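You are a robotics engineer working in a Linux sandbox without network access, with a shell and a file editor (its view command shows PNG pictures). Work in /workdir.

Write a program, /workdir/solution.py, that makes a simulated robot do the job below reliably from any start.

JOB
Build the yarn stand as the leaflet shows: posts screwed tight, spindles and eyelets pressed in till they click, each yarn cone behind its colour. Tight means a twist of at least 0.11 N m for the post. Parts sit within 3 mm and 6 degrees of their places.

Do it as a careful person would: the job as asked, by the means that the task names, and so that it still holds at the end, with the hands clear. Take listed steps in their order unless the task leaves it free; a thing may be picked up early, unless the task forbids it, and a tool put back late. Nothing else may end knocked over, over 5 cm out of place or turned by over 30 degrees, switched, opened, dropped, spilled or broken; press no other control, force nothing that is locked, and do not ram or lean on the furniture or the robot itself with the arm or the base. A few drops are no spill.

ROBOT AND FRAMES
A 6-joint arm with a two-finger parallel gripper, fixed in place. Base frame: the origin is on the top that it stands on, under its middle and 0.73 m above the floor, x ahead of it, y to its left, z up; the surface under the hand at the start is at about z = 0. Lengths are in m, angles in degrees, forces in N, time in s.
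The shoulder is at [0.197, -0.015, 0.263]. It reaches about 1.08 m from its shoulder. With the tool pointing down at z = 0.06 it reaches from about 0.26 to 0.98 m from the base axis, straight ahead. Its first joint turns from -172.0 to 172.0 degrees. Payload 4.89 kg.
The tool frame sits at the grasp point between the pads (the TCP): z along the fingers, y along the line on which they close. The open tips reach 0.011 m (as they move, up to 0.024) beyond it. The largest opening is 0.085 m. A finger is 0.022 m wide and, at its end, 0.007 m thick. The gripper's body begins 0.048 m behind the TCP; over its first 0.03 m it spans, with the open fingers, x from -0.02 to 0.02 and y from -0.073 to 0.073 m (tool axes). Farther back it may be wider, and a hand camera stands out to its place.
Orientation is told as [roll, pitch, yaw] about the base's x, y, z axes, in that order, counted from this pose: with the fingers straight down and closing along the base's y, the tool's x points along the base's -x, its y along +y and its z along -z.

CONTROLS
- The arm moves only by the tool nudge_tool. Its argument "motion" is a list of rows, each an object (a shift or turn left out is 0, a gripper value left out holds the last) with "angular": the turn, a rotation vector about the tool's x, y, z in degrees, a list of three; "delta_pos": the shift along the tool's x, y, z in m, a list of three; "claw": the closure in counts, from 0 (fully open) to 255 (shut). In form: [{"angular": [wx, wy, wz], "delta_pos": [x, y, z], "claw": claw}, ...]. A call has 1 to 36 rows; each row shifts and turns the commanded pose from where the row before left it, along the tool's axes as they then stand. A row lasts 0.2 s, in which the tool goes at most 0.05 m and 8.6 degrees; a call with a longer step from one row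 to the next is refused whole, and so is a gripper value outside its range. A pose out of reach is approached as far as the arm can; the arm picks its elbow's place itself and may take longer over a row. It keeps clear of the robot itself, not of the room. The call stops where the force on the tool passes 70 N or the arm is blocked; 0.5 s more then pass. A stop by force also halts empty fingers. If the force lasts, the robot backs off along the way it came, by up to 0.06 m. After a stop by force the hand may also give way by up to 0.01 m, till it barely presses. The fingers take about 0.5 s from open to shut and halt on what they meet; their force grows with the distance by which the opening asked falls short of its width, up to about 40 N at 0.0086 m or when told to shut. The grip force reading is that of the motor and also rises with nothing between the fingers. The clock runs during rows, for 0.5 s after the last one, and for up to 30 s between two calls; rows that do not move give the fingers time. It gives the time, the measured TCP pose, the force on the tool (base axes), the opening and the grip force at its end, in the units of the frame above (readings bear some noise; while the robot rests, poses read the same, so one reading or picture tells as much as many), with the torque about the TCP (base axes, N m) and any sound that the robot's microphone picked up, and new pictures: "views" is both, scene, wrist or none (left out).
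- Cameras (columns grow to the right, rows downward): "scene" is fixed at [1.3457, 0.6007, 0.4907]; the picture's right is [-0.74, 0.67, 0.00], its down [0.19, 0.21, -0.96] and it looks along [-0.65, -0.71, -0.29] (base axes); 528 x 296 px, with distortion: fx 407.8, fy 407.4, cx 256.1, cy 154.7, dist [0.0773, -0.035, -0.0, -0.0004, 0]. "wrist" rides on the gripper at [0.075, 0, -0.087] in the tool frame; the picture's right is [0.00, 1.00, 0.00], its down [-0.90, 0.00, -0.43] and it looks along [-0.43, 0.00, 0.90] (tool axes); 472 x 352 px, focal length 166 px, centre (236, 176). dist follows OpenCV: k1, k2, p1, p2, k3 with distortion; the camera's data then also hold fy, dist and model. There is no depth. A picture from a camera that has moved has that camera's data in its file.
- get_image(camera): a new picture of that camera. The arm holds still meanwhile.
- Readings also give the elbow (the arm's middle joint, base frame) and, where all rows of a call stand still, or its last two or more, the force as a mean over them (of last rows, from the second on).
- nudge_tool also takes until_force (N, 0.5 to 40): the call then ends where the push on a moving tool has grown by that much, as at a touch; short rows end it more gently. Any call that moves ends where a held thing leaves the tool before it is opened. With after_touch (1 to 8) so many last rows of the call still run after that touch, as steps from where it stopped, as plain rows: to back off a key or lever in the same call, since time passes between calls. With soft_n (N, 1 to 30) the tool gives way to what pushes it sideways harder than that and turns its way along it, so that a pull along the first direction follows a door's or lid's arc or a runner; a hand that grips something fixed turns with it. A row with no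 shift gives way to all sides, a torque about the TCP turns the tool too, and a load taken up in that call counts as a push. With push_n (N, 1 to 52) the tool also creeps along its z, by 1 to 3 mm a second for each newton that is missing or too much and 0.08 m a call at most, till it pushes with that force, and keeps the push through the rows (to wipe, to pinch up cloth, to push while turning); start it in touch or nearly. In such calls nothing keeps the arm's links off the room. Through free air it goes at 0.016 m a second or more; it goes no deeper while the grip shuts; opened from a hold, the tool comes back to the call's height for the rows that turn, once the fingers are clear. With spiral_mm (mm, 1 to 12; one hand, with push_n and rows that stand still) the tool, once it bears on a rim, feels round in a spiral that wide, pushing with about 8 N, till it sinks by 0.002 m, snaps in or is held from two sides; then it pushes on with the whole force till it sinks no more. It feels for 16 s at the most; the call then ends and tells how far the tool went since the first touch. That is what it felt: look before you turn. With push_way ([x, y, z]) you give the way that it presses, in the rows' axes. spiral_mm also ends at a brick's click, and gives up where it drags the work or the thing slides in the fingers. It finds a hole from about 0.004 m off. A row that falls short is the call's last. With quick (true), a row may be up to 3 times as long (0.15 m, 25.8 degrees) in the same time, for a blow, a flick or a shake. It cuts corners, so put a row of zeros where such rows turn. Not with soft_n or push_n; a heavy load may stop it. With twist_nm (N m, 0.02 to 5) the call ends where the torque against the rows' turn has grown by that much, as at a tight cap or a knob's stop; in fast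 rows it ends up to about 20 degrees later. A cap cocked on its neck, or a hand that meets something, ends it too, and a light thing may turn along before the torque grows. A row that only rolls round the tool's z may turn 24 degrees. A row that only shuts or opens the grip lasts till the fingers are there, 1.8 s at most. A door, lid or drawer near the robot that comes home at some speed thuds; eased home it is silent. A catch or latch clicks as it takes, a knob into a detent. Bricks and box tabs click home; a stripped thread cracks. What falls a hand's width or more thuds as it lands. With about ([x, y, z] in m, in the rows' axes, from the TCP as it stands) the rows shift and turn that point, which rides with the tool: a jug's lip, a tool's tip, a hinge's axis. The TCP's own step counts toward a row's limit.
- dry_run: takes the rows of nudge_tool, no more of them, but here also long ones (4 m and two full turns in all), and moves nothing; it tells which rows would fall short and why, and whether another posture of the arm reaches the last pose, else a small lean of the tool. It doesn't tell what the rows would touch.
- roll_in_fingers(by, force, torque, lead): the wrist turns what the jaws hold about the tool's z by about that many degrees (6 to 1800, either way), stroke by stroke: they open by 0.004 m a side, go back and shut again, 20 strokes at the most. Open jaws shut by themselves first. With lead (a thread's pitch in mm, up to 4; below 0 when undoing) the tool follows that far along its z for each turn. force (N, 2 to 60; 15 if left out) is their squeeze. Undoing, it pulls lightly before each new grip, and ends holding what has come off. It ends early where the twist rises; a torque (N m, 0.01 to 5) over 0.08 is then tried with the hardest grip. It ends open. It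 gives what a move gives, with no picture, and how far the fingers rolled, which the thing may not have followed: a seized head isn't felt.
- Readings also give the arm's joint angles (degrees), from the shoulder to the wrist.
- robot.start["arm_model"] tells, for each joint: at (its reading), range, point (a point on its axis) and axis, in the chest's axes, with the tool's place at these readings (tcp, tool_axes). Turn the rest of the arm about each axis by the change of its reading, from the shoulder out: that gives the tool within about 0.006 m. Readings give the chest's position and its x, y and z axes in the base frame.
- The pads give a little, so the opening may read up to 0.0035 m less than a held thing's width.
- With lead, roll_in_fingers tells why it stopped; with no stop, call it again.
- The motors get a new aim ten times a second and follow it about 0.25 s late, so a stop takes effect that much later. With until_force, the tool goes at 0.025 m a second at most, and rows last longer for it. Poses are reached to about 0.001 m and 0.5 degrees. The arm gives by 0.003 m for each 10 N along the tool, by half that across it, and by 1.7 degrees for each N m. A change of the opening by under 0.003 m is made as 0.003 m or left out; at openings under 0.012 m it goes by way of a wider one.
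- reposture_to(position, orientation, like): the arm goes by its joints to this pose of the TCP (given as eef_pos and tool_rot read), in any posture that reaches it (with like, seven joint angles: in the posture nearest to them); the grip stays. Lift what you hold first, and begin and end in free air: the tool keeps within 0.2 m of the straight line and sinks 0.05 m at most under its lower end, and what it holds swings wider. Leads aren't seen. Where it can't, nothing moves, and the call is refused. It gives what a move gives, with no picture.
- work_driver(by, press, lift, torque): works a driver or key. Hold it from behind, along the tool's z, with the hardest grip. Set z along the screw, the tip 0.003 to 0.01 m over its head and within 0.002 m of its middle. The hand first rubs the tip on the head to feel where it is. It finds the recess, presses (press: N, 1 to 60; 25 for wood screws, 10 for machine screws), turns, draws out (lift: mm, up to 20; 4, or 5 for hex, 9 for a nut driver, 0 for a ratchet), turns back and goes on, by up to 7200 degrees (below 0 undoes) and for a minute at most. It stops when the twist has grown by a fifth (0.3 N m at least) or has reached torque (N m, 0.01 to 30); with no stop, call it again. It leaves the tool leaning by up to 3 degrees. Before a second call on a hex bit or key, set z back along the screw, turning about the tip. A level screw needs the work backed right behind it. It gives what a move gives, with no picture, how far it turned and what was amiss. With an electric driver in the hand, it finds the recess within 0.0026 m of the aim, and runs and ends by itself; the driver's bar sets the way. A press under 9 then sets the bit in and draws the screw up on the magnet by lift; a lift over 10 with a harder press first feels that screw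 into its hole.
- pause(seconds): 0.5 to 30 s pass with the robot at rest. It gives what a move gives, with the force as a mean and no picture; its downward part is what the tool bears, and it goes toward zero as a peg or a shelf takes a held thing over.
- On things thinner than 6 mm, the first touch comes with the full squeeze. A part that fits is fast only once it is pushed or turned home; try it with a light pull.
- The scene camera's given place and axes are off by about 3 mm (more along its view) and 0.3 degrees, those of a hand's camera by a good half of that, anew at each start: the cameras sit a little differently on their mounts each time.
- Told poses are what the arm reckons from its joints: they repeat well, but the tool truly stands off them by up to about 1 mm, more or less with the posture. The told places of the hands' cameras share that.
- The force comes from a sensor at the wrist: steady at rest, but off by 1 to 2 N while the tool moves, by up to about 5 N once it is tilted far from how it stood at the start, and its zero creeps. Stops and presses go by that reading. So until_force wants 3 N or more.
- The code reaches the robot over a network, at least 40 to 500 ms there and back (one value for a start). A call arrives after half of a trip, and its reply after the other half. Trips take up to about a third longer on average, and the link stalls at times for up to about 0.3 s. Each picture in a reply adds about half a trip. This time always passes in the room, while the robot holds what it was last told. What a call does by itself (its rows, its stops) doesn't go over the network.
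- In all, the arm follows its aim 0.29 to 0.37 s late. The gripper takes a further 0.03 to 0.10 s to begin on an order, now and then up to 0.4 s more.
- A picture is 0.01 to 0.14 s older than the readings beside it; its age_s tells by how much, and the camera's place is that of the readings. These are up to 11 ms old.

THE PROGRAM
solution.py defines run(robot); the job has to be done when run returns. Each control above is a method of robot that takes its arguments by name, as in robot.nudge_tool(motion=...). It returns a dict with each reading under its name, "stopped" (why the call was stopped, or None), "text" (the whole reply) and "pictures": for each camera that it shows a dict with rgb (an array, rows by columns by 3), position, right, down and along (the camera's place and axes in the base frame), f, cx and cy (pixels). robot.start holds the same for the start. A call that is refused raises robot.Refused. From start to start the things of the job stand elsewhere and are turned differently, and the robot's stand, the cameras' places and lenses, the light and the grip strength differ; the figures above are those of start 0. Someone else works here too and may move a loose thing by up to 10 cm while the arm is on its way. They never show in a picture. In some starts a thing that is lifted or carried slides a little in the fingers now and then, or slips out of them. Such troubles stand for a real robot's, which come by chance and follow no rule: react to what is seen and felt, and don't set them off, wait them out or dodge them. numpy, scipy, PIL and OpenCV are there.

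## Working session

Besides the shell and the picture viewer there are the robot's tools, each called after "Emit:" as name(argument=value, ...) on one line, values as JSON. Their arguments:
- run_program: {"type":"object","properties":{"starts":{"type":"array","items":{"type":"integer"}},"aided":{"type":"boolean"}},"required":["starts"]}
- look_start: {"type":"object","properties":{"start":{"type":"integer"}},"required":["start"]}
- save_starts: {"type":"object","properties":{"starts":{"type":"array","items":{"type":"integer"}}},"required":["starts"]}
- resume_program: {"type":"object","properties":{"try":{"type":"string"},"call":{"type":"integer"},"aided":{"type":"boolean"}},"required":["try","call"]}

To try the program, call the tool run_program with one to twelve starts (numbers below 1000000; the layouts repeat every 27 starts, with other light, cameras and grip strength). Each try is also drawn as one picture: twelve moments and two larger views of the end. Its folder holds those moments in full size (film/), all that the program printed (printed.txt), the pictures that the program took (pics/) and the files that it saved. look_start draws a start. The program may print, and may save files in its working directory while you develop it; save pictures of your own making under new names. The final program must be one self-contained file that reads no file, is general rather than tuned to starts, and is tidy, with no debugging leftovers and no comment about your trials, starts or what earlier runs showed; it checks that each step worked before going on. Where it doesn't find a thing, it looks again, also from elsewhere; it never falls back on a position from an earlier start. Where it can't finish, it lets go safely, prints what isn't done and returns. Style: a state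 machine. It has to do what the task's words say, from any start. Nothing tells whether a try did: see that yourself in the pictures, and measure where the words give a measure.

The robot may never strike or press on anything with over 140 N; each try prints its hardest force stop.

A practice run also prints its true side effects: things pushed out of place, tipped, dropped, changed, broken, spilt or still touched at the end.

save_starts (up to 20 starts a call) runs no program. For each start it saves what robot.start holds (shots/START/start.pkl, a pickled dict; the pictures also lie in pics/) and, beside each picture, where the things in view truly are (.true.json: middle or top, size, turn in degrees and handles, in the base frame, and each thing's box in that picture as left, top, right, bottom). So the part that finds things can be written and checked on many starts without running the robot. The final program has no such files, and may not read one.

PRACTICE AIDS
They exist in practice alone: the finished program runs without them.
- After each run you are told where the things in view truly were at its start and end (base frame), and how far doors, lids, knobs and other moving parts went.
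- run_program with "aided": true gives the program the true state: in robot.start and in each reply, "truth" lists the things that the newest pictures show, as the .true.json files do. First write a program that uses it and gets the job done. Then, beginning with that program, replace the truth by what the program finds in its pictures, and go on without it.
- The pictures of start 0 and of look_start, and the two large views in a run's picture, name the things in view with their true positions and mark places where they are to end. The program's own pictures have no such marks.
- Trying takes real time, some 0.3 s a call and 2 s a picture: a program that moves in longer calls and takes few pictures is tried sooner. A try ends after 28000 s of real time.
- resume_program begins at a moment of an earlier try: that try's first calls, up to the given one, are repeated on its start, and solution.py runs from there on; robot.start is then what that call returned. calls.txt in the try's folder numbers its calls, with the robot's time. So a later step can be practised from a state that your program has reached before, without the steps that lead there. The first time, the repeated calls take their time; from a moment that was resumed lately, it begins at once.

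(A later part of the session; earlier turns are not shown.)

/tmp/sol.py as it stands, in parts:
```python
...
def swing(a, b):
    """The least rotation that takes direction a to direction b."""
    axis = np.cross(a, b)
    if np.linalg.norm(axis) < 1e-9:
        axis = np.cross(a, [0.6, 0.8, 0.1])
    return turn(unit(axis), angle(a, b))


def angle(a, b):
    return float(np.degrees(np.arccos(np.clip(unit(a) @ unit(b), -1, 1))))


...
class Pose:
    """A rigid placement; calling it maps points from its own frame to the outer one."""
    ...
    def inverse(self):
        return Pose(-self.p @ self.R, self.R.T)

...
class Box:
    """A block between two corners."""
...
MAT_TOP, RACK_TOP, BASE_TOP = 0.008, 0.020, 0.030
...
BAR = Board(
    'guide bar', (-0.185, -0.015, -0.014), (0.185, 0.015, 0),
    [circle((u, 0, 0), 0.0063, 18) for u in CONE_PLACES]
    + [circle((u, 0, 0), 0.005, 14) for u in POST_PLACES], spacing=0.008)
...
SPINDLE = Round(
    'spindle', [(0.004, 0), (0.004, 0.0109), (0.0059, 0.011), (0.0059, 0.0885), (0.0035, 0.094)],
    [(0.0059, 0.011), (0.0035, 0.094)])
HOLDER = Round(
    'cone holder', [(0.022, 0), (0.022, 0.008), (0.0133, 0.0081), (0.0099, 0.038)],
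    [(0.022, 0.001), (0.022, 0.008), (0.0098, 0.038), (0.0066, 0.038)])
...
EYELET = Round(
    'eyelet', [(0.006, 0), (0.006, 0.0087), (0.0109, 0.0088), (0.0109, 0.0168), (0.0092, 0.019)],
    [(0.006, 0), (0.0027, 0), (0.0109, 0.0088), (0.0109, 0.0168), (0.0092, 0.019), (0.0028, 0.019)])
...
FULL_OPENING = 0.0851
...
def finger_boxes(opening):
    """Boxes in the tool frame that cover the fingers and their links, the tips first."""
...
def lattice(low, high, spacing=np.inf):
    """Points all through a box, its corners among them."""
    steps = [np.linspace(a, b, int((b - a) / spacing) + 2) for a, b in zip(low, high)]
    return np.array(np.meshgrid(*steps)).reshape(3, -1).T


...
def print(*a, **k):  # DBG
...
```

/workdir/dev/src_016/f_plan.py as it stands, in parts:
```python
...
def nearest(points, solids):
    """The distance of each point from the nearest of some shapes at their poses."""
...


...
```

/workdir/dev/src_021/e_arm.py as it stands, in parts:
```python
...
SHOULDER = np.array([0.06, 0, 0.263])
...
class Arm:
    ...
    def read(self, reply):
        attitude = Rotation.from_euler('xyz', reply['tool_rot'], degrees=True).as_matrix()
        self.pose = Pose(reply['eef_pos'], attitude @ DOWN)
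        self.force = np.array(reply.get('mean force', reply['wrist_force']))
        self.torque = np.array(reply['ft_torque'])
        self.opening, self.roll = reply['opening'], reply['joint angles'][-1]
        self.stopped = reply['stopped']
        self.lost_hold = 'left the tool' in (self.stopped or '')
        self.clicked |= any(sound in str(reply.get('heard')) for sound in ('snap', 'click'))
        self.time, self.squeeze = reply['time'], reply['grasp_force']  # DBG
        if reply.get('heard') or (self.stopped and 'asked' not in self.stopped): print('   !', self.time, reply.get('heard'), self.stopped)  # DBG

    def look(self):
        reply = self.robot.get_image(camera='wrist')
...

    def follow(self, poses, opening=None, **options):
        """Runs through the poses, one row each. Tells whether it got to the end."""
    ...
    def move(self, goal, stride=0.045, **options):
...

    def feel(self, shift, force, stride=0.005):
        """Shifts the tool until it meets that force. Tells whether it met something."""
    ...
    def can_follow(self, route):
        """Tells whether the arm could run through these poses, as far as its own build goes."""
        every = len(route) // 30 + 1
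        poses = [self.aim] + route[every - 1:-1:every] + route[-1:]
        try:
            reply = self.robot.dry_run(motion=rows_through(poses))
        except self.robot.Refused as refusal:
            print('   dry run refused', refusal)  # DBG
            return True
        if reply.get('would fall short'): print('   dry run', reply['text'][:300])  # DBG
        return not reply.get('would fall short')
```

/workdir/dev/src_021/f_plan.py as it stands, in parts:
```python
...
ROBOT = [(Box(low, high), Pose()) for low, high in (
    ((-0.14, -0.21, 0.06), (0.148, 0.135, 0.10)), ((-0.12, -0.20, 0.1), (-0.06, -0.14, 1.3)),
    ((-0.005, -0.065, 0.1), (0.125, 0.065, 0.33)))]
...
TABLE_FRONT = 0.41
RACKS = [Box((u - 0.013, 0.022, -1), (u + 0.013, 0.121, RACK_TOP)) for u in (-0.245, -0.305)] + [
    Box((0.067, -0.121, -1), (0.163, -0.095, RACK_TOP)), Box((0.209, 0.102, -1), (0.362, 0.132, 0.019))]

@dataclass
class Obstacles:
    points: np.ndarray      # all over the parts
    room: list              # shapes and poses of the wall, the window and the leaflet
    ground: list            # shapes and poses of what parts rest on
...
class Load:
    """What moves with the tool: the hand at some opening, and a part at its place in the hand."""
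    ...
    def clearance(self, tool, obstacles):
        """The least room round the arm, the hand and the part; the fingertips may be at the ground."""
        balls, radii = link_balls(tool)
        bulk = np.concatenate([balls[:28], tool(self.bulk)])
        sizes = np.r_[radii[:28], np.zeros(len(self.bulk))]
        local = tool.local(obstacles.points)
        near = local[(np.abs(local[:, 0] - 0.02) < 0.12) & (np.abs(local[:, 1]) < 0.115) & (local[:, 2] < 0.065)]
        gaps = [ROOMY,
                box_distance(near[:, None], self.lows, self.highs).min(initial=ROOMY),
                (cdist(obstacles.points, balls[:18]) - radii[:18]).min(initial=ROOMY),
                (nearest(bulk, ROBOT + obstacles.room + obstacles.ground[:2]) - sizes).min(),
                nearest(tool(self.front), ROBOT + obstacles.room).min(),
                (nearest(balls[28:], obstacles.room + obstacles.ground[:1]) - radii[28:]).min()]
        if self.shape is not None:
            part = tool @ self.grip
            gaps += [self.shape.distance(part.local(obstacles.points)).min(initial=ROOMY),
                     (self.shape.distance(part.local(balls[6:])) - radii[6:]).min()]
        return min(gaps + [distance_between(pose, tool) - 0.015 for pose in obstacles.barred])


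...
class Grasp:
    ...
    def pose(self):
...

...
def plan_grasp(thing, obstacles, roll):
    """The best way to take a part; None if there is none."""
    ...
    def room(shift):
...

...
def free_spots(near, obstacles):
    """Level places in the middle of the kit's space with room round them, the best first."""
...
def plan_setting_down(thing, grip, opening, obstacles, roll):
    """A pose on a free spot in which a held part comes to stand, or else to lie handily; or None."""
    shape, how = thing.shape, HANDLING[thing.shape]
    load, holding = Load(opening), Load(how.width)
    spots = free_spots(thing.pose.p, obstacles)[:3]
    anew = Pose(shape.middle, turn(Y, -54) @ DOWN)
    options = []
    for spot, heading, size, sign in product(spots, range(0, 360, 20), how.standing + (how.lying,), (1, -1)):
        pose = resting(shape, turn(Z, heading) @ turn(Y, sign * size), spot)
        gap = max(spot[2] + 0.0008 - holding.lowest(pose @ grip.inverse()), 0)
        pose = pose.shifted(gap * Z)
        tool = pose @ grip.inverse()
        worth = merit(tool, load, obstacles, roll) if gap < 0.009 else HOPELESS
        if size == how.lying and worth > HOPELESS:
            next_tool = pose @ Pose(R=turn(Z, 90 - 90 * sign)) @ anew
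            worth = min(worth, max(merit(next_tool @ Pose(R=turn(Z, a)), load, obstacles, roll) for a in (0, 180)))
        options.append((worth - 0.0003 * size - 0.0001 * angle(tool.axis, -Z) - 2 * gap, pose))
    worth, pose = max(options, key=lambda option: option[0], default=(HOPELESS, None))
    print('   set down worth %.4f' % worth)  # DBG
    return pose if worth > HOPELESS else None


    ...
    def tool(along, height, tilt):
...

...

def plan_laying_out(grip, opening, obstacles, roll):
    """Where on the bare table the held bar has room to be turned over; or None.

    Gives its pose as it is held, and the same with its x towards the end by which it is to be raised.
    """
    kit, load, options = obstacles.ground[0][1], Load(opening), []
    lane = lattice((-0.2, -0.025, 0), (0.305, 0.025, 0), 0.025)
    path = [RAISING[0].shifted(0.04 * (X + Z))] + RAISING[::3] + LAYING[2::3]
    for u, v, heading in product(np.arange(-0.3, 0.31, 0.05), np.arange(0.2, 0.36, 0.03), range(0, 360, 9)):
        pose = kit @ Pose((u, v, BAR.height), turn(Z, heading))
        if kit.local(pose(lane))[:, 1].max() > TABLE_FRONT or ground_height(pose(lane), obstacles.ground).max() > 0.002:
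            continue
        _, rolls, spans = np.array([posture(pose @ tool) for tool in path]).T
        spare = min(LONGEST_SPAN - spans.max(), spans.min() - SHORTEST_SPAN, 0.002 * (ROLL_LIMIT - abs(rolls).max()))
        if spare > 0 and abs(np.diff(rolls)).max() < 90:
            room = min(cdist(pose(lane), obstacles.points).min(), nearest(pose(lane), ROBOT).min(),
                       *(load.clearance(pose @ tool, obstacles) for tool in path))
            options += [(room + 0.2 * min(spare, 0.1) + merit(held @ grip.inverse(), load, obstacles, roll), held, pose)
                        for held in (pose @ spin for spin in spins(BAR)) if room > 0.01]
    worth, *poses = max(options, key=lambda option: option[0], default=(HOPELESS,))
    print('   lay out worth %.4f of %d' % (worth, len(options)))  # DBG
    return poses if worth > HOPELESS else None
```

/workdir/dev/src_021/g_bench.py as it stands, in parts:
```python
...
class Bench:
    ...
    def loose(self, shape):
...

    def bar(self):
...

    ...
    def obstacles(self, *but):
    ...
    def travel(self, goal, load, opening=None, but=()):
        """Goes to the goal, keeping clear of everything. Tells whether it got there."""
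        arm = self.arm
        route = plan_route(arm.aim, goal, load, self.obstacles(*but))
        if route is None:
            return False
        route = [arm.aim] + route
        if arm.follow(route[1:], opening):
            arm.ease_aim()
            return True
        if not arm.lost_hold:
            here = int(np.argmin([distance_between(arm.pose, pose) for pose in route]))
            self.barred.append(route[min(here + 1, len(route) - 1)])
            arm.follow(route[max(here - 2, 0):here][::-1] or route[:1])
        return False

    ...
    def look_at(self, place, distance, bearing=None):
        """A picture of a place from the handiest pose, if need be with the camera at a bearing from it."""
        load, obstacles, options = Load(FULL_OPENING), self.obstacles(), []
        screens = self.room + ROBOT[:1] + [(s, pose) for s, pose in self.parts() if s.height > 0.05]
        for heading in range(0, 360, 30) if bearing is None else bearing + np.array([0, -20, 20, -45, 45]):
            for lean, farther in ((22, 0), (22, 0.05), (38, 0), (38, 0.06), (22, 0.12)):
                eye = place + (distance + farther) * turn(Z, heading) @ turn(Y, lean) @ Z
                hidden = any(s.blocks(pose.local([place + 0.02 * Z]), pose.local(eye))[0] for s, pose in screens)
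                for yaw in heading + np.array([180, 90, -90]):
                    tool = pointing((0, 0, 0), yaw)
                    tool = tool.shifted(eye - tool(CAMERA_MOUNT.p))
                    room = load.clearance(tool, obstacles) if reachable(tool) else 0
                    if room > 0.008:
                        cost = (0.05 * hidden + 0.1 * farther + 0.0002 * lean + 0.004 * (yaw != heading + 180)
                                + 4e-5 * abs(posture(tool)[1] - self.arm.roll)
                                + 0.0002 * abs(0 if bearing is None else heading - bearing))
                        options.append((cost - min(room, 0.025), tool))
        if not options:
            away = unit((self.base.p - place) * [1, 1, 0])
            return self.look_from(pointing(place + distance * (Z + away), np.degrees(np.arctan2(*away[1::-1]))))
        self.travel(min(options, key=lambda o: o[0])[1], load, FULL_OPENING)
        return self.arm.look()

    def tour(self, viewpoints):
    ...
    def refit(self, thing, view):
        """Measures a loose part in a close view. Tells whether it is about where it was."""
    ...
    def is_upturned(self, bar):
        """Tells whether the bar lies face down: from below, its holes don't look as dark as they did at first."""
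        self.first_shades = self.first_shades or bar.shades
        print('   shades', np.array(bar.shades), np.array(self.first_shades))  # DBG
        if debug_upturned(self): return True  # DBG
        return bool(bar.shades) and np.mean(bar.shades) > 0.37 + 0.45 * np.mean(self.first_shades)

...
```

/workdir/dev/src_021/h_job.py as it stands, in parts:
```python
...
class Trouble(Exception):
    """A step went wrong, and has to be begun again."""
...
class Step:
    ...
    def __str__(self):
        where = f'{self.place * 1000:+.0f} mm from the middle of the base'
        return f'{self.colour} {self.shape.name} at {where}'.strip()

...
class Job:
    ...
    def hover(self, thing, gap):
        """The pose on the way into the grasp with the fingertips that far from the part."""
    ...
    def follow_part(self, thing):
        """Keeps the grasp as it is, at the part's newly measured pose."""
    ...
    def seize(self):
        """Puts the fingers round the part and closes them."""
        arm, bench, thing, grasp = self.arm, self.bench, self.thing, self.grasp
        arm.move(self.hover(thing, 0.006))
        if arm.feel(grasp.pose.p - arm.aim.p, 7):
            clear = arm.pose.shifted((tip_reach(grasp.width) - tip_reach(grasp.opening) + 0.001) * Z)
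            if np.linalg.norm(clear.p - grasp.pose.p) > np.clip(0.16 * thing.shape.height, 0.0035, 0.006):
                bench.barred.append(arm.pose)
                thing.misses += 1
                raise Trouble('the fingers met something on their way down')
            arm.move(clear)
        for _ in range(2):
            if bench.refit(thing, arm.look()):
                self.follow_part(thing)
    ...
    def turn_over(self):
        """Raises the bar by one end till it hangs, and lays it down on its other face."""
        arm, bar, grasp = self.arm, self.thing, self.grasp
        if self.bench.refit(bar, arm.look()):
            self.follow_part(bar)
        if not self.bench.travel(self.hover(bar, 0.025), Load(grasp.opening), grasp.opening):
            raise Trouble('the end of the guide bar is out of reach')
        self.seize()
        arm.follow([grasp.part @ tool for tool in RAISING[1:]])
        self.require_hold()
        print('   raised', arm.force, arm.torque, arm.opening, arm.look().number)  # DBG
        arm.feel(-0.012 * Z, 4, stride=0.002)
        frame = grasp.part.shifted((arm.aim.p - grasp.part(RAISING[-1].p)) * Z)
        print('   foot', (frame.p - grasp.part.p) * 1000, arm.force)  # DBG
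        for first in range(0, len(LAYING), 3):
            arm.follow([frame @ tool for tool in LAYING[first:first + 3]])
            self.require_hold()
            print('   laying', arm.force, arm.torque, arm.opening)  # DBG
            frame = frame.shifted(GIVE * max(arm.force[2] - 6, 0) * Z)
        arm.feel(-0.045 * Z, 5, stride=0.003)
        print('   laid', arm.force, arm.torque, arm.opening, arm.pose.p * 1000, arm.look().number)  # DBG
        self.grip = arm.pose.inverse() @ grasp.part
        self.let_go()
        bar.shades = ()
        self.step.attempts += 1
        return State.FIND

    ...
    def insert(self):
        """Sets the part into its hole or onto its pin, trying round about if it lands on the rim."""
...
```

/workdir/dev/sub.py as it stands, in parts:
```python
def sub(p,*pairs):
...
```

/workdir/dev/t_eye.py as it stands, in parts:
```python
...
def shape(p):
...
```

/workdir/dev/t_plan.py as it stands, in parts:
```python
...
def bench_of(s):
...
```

```bash
cd /workdir && cat dev/sub.py && python - <<'EOF'
import sys; sys.path.insert(0,'dev')
from sub import *
sub('e_arm.py',
("""        self.stopped = reply['stopped']
""","""        self.stopped = reply['stopped'] or reply.get('out of reach, approached as far as the arm can')
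"""),
("""        except self.robot.Refused as refusal:
            print('   dry run refused', refusal)  # DBG
""","""        except self.robot.Refused:
            print('   dry run refused', __import__('traceback').format_exc()[-200:])  # DBG
"""))
sub('f_plan.py',
("""RACKS = [Box(""","""RACKS = [Box("""),
("""

@dataclass
class Obstacles:""","""OPEN_FINGERS = np.concatenate([lattice(*box, 0.03) for box in finger_boxes(FULL_OPENING)])


@dataclass
class Obstacles:"""),
("""        if self.shape is not None:
            part = tool @ self.grip
""","""        # The arm swerves if its fingers come too near to it as they open, so they always need that room.
        fingers = tool(OPEN_FINGERS)
        gaps += [3 * ((cdist(fingers, balls[18:]) - radii[18:]).min() - 0.026),
                 3 * (nearest(fingers, ROBOT).min() - 0.009)]
        if self.shape is not None:
            part = tool @ self.grip
"""),
("""    spots = free_spots(thing.pose.p, obstacles)[:3]
""","""    spots = free_spots(thing.pose.p, obstacles)
    spots = [s for s in spots if s[2] > MAT_TOP / 2][:2] + [s for s in spots if s[2] < MAT_TOP / 2][:2]
    pale = shape is EYELET or thing.colour == 'white'       # hard to see on the bare table
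"""),
("""        options.append((worth - 0.0003 * size - 0.0001 * angle(tool.axis, -Z) - 2 * gap, pose))
""","""        worth -= 0.0003 * size + 0.0001 * angle(tool.axis, -Z) + 2 * gap
        options.append((worth - 0.025 * (pale and spot[2] < MAT_TOP / 2), pose))
"""))
sub('g_bench.py',
("""        if route is None:
            return False
        route = [arm.aim] + route
""","""        if route is None or not arm.can_follow(route):
            return False
        route = [arm.aim] + route
"""),
("""            arm.follow(route[max(here - 2, 0):here][::-1] or route[:1])
""","""            for pose in route[max(here - 2, 0):here][::-1] or route[:1]:
                arm.move(pose, stride=0.02)
"""),
("""        self.travel(min(options, key=lambda o: o[0])[1], load, FULL_OPENING)
        return self.arm.look()
""","""        for _, tool in sorted(options, key=lambda option: option[0])[:3]:
            if self.travel(tool, load, FULL_OPENING):
                break
        return self.arm.look()
"""),
("> 0.37 + 0.45 * np.mean","> 0.31 + 0.45 * np.mean"))
sub('h_job.py',
("""        arm.move(self.hover(thing, 0.006))
        if arm.feel(grasp.pose.p - arm.aim.p, 7):
""","""        if not arm.move(self.hover(thing, 0.006), stride=0.005, until_force=7) \\
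                or arm.feel(grasp.pose.p - arm.aim.p, 7):
"""),
("""        if self.bench.refit(bar, arm.look()):
            self.follow_part(bar)
        if not self.bench.travel(self.hover(bar, 0.025), Load(grasp.opening), grasp.opening):
            raise Trouble('the end of the guide bar is out of reach')
        self.seize()
""","""        if self.bench.refit(bar, arm.look()):
            self.follow_part(bar)
        grasp.part = on_table(grasp.part)
        if not self.bench.travel(self.hover(bar, 0.025), Load(grasp.opening), grasp.opening):
            raise Trouble('the end of the guide bar is out of reach')
        self.seize()
        grasp.part = on_table(arm.aim @ grasp.tool.inverse())
"""))
sub('f_plan.py',
("""def plan_laying_out(""","""def on_table(bar):
    \"\"\"The nearest pose in which the bar lies flat on the bare table.\"\"\"
    return Pose((*bar.p[:2], BAR.height), swing(bar.axis, Z) @ bar.R)


def plan_laying_out("""))
EOF
grep -n "white" dev/src/*.py | head; cat > dev/t_hold.py <<'EOF'
from t_plan import *
for s in range(27):
    b=bench_of(s); out=[]
    for th in b.loose(HOLDER)+b.loose(BAR)+b.loose(SPINDLE):
        if np.hypot(*(th.pose.p[:2]-SHOULDER[:2]))>0.4: continue
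        r=[]
        for pts in (np.array([[0,0,0.0]]),sol.OPEN_FINGERS):
            keep=sol.OPEN_FINGERS; sol.OPEN_FINGERS=pts if len(pts)>1 else np.array([[0,0,0.3]])
            g=plan_grasp(th,b.obstacles(th),0); sol.OPEN_FINGERS=keep
            r.append('none' if g is None else '%.0f/t%.0f'%(g.value*1000,angle(g.pose.axis,-Z)))
        if r[0]!=r[1] or r[0]=='none' or float(r[1].split('/')[0])<5: out.append(f'{th.shape.name} {th.pose.p[:2].round(3)} {r[0]}->{r[1]}')
    print(s,out,flush=True)
EOF
cd dev && time python t_hold.py
```

```text
def sub(p,*pairs):
    p='/workdir/dev/src/'+p; s=open(p).read()
    for a,b in pairs:
        assert a in s,(p,a); s=s.replace(a,b)
    open(p,'w').write(s)
def cut(p,a,b,new):
    p='/workdir/dev/src/'+p; s=open(p).read()
    i=s.index(a); j=s.index(b,i) if b else len(s)
    open(p,'w').write(s[:i]+new+s[j:])
dev/src/c_vision.py:100:        """Makes more of edges where the picture is plain, so that a white part shows on a white table."""
dev/src/c_vision.py:142:        'white': ramp(np.hypot(warm, deep), 0.26, 0.14) * ramp(rgb.mean(axis=-1), 70, 120),
dev/src/c_vision.py:158:    return 'white' if g > 92 else 'black'
dev/src/d_search.py:185:             ('white', circle(0.019 * Z, 0.007, 4)[0], 0.3, 0.7)],
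dev/src/d_strays.py:8:MATERIAL = {POST: 'tan', SPINDLE: 'metal', HOLDER: 'green', EYELET: 'white'}
dev/src/f_plan.py:410:    pale = shape is EYELET or thing.colour == 'white'       # hard to see on the bare table
0 []
1 []
2 []
3 []
4 []
5 []
6 []
7 []
8 []
9 ['cone holder [ 0.102 -0.246] 14/t21->12/t22']
10 []
11 []
12 []
13 []
14 []
15 []
16 []
17 []
18 []
19 []
20 []
21 []
22 []
23 []
24 []
25 []
26 []
real	0m32.413s
user	0m32.510s
sys	0m0.068s
```

```bash
cd /workdir && sed -n 1644,2138p runs/021_start5/log.txt | grep -vE "route|grasp miss|RETRY| examine | found |in hand|hand eyelet" | sed -e 's/\[0. 0. 0. 0. 0. 0.\] //; s/ from the middle of the base//' | uniq | cut -c1-125 | head -75
```

```text
   FLUNG after 7 of 17 at [ 929.7  -220.56  143.09]
   TROUBLE the eyelet slipped out of the fingers
3793.8 FIND eyelet at -35 mm
   leads 0.53(1.051 -0.130) 0.53(0.549 -0.056) 0.50(0.839 -0.416) 0.47(0.661 -0.482) 0.46(0.495 -0.318) 0.46(0.925 -0.358)
   examined 0.47 0.39 0.74 lean 62 [1052.03 -130.16    8.8 ]
3841.7 SHOVE 
   shove [ 1.07 -0.12  0.03] [ 0.64 -0.08 -0.77] [-0.08 -0.02  0.  ]
   shoved [-47.5  -13.18   1.12] [-0.1  0.2  0.2]
   TROUBLE the eyelet is hemmed in
3864.1 FIND eyelet at -35 mm
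   leads 0.55(1.011 -0.148) 0.46(0.837 -0.416) 0.45(0.647 -0.474) 0.37(0.709 -0.398) 0.36(0.501 -0.314) 0.36(0.585 -0.404)
   examined 0.43 0.71 0.69 lean 62 [1011.7  -143.59    9.6 ]
3907.0 SHOVE 
   shove [ 1.03 -0.14  0.03] [ 0.42 -0.06 -0.91] [-0.08  0.    0.  ]
   shoved [-79.71  -0.93   0.56] [ 0.4 -0.6  1.3]
   TROUBLE the eyelet is hemmed in
3927.4 FIND eyelet at -35 mm
   leads 0.55(0.547 -0.056) 0.47(0.839 -0.412) 0.43(0.925 -0.356) 0.40(0.867 -0.380) 0.38(0.499 -0.314) 0.37(0.707 -0.398)
   examined 0.19 0.21 0.15 lean 82 [529.33 -78.9    9.26]
   examined 0.21 lean 71 [ 814.7  -435.52   15.53]
   examined 0.26 0.26 lean 95 [ 942.66 -372.58   15.14]
   examined 0.19 lean 83 [ 839.18 -363.5    38.51]
   grasp value 0.0226 tilt 0 op 0.042 roll -134 span 0.717
   #528 refit eyelet q 0.29 [ 2.46 -0.24  0.    0.    0.    0.  ] err [-78.38 -70.7    9.52]
   leads 0.55(0.757 -0.280) 0.54(0.341 -0.154) 0.53(0.733 -0.174) 0.51(0.263 -0.204) 0.49(0.719 -0.176) 0.34(0.975 -0.166)
   examined 0.46 0.45 lean 88 [ 743.05 -273.79   37.84]
   examined 0.37 0.29 0.17 lean 89 [ 323.47 -153.07   14.17]
   examined 0.32 0.22 0.21 lean 71 [ 753.22 -151.27    9.48]
   examined 0.24 0.25 0.27 lean 85 [ 260.06 -180.84    9.89]
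   grasp value 0.0150 tilt 14 op 0.042 roll 138 span 0.791
   #546 refit eyelet q 0.24 [ 1.   -0.47 -0.01  0.    0.    0.  ] err [ 47.79 -60.12   9.66]
   grasp value 0.0184 tilt 0 op 0.042 roll 128 span 0.813
   #548 refit eyelet q 0.34 [-4.02 -0.1   0.05  0.    0.    0.  ] err [ 11.73 -75.89   9.81]
   leads 0.57(0.911 -0.198) 0.55(0.041 -0.442) 0.53(0.895 -0.302) 0.50(0.265 -0.444) 0.49(0.723 -0.280) 0.48(0.621 -0.278)
   examined 0.39 0.40 0.24 lean 172 [ 918.31 -173.35   17.99]
   examined  lean 90 [  41.26 -441.9    10.07]
   examined 0.15 lean 61 [ 896.49 -326.34   18.  ]
   examined 0.26 0.26 0.25 lean 83 [ 261.01 -443.1     8.34]
   grasp value 0.0202 tilt 0 op 0.042 roll 118 span 0.801
   #566 refit eyelet q 0.16 [ 0.43  0.17 -0.    0.    0.    0.  ] err [  4.98 -73.63   9.68]
   grasp value 0.0173 tilt 0 op 0.042 roll 108 span 0.812
   #568 refit eyelet q 0.34 [-2.4   0.05  0.03  0.    0.    0.  ] err [ 12.64 -76.78   9.73]
   grasp value 0.0170 tilt 7 op 0.042 roll 1 span 0.807
   #570 refit eyelet q 0.25 [-2.1   1.15  0.    0.    0.    0.  ] err [ 45.18 -37.7    9.72]
4323.2 FIND eyelet at -35 mm
   leads 0.35(0.499 -0.314) 0.35(0.707 -0.396) 0.30(0.509 -0.076) 0.29(0.803 -0.444) 0.28(0.623 -0.050) 0.28(0.549 -0.056)
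   examined 0.22 0.37 lean 115 [ 513.61 -313.32  190.24]
   examined 0.19 0.20 0.19 lean 83 [ 720.22 -414.66   20.16]
   examined 0.24 0.16 0.21 lean 97 [532.17 -88.03  12.81]
   examined 0.38 0.18 lean 68 [ 794.57 -442.84   31.63]
   grasp value 0.0224 tilt 0 op 0.042 roll -134 span 0.717
   #590 refit eyelet q 0.29 [ 2.47  0.25 -0.    0.    0.    0.  ] err [-78.31 -70.26   9.52]
   leads 0.68(0.637 -0.314) 0.66(0.941 -0.156) 0.60(0.623 -0.314) 0.58(0.717 -0.154) 0.57(0.703 -0.154) 0.52(1.001 -0.280)
   examined 0.31 lean 99 [ 654.68 -313.31  195.9 ]
   examined 0.48 0.32 0.32 lean 91 [ 939.6  -143.72   10.91]
   examined 0.24 0.23 lean 123 [ 647.35 -313.96   42.98]
   examined 0.30 0.30 0.13 lean 95 [ 698.84 -151.57   12.25]
   grasp value 0.0141 tilt 14 op 0.042 roll 148 span 0.787
   #608 refit eyelet q 0.26 [-1.05 -0.59 -0.01  0.    0.    0.  ] err [ 45.93 -60.48   9.65]
   grasp value 0.0205 tilt 0 op 0.042 roll 148 span 0.802
   #610 refit eyelet q 0.19 [-2.05 -0.52  0.01  0.    0.    0.  ] err [  3.85 -71.87   9.74]
   grasp value 0.0185 tilt 0 op 0.042 roll 68 span 0.812
   #612 refit eyelet q 0.35 [-0.52 -0.92  0.04  0.    0.    0.  ] err [ 14.49 -77.45   9.73]
   leads 0.55(0.901 -0.178) 0.52(0.279 -0.224) 0.51(0.073 -0.240) 0.50(0.263 -0.410) 0.49(0.279 -0.266) 0.48(0.279 -0.284)
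   examined 0.38 0.38 0.33 lean 88 [ 918.75 -167.69   13.92]
   examined 0.31 0.29 0.34 lean 71 [ 261.15 -241.35    7.68]
   examined 0.23 0.26 0.10 lean 108 [  85.2  -218.49   13.29]
   examined 0.29 0.31 0.22 lean 88 [ 260.82 -394.72    9.1 ]
   grasp value 0.0201 tilt 0 op 0.042 roll 118 span 0.802
   #630 refit eyelet q 0.16 [ 0.18  0.41 -0.    0.    0.    0.  ] err [  5.03 -73.47   9.67]
   grasp value 0.0172 tilt 0 op 0.042 roll 108 span 0.812
   #632 refit eyelet q 0.35 [-2.11  0.03  0.03  0.    0.    0.  ] err [ 12.78 -76.59   9.75]
   grasp value 0.0168 tilt 7 op 0.042 roll 1 span 0.808
   #634 refit eyelet q 0.23 [-2.69  1.06 -0.03  0.    0.    0.  ] err [ 45.26 -38.27   9.7 ]
4716.9 FIND eyelet at -35 mm
```

```bash
cd /workdir && sed -i 's/^MODES = .*/MODES = {}  # DBG/' dev/src/z_debug.py && python dev/lint.py | grep -E "UNDEF|long|lines|globals" ; rm -rf dev/src_030 && cp -r dev/src dev/src_030 && python dev/build.py
```

```text
unused globals ['run']
long lines [(848, 121), (1585, 120), (1592, 120)]
lines 2580
```

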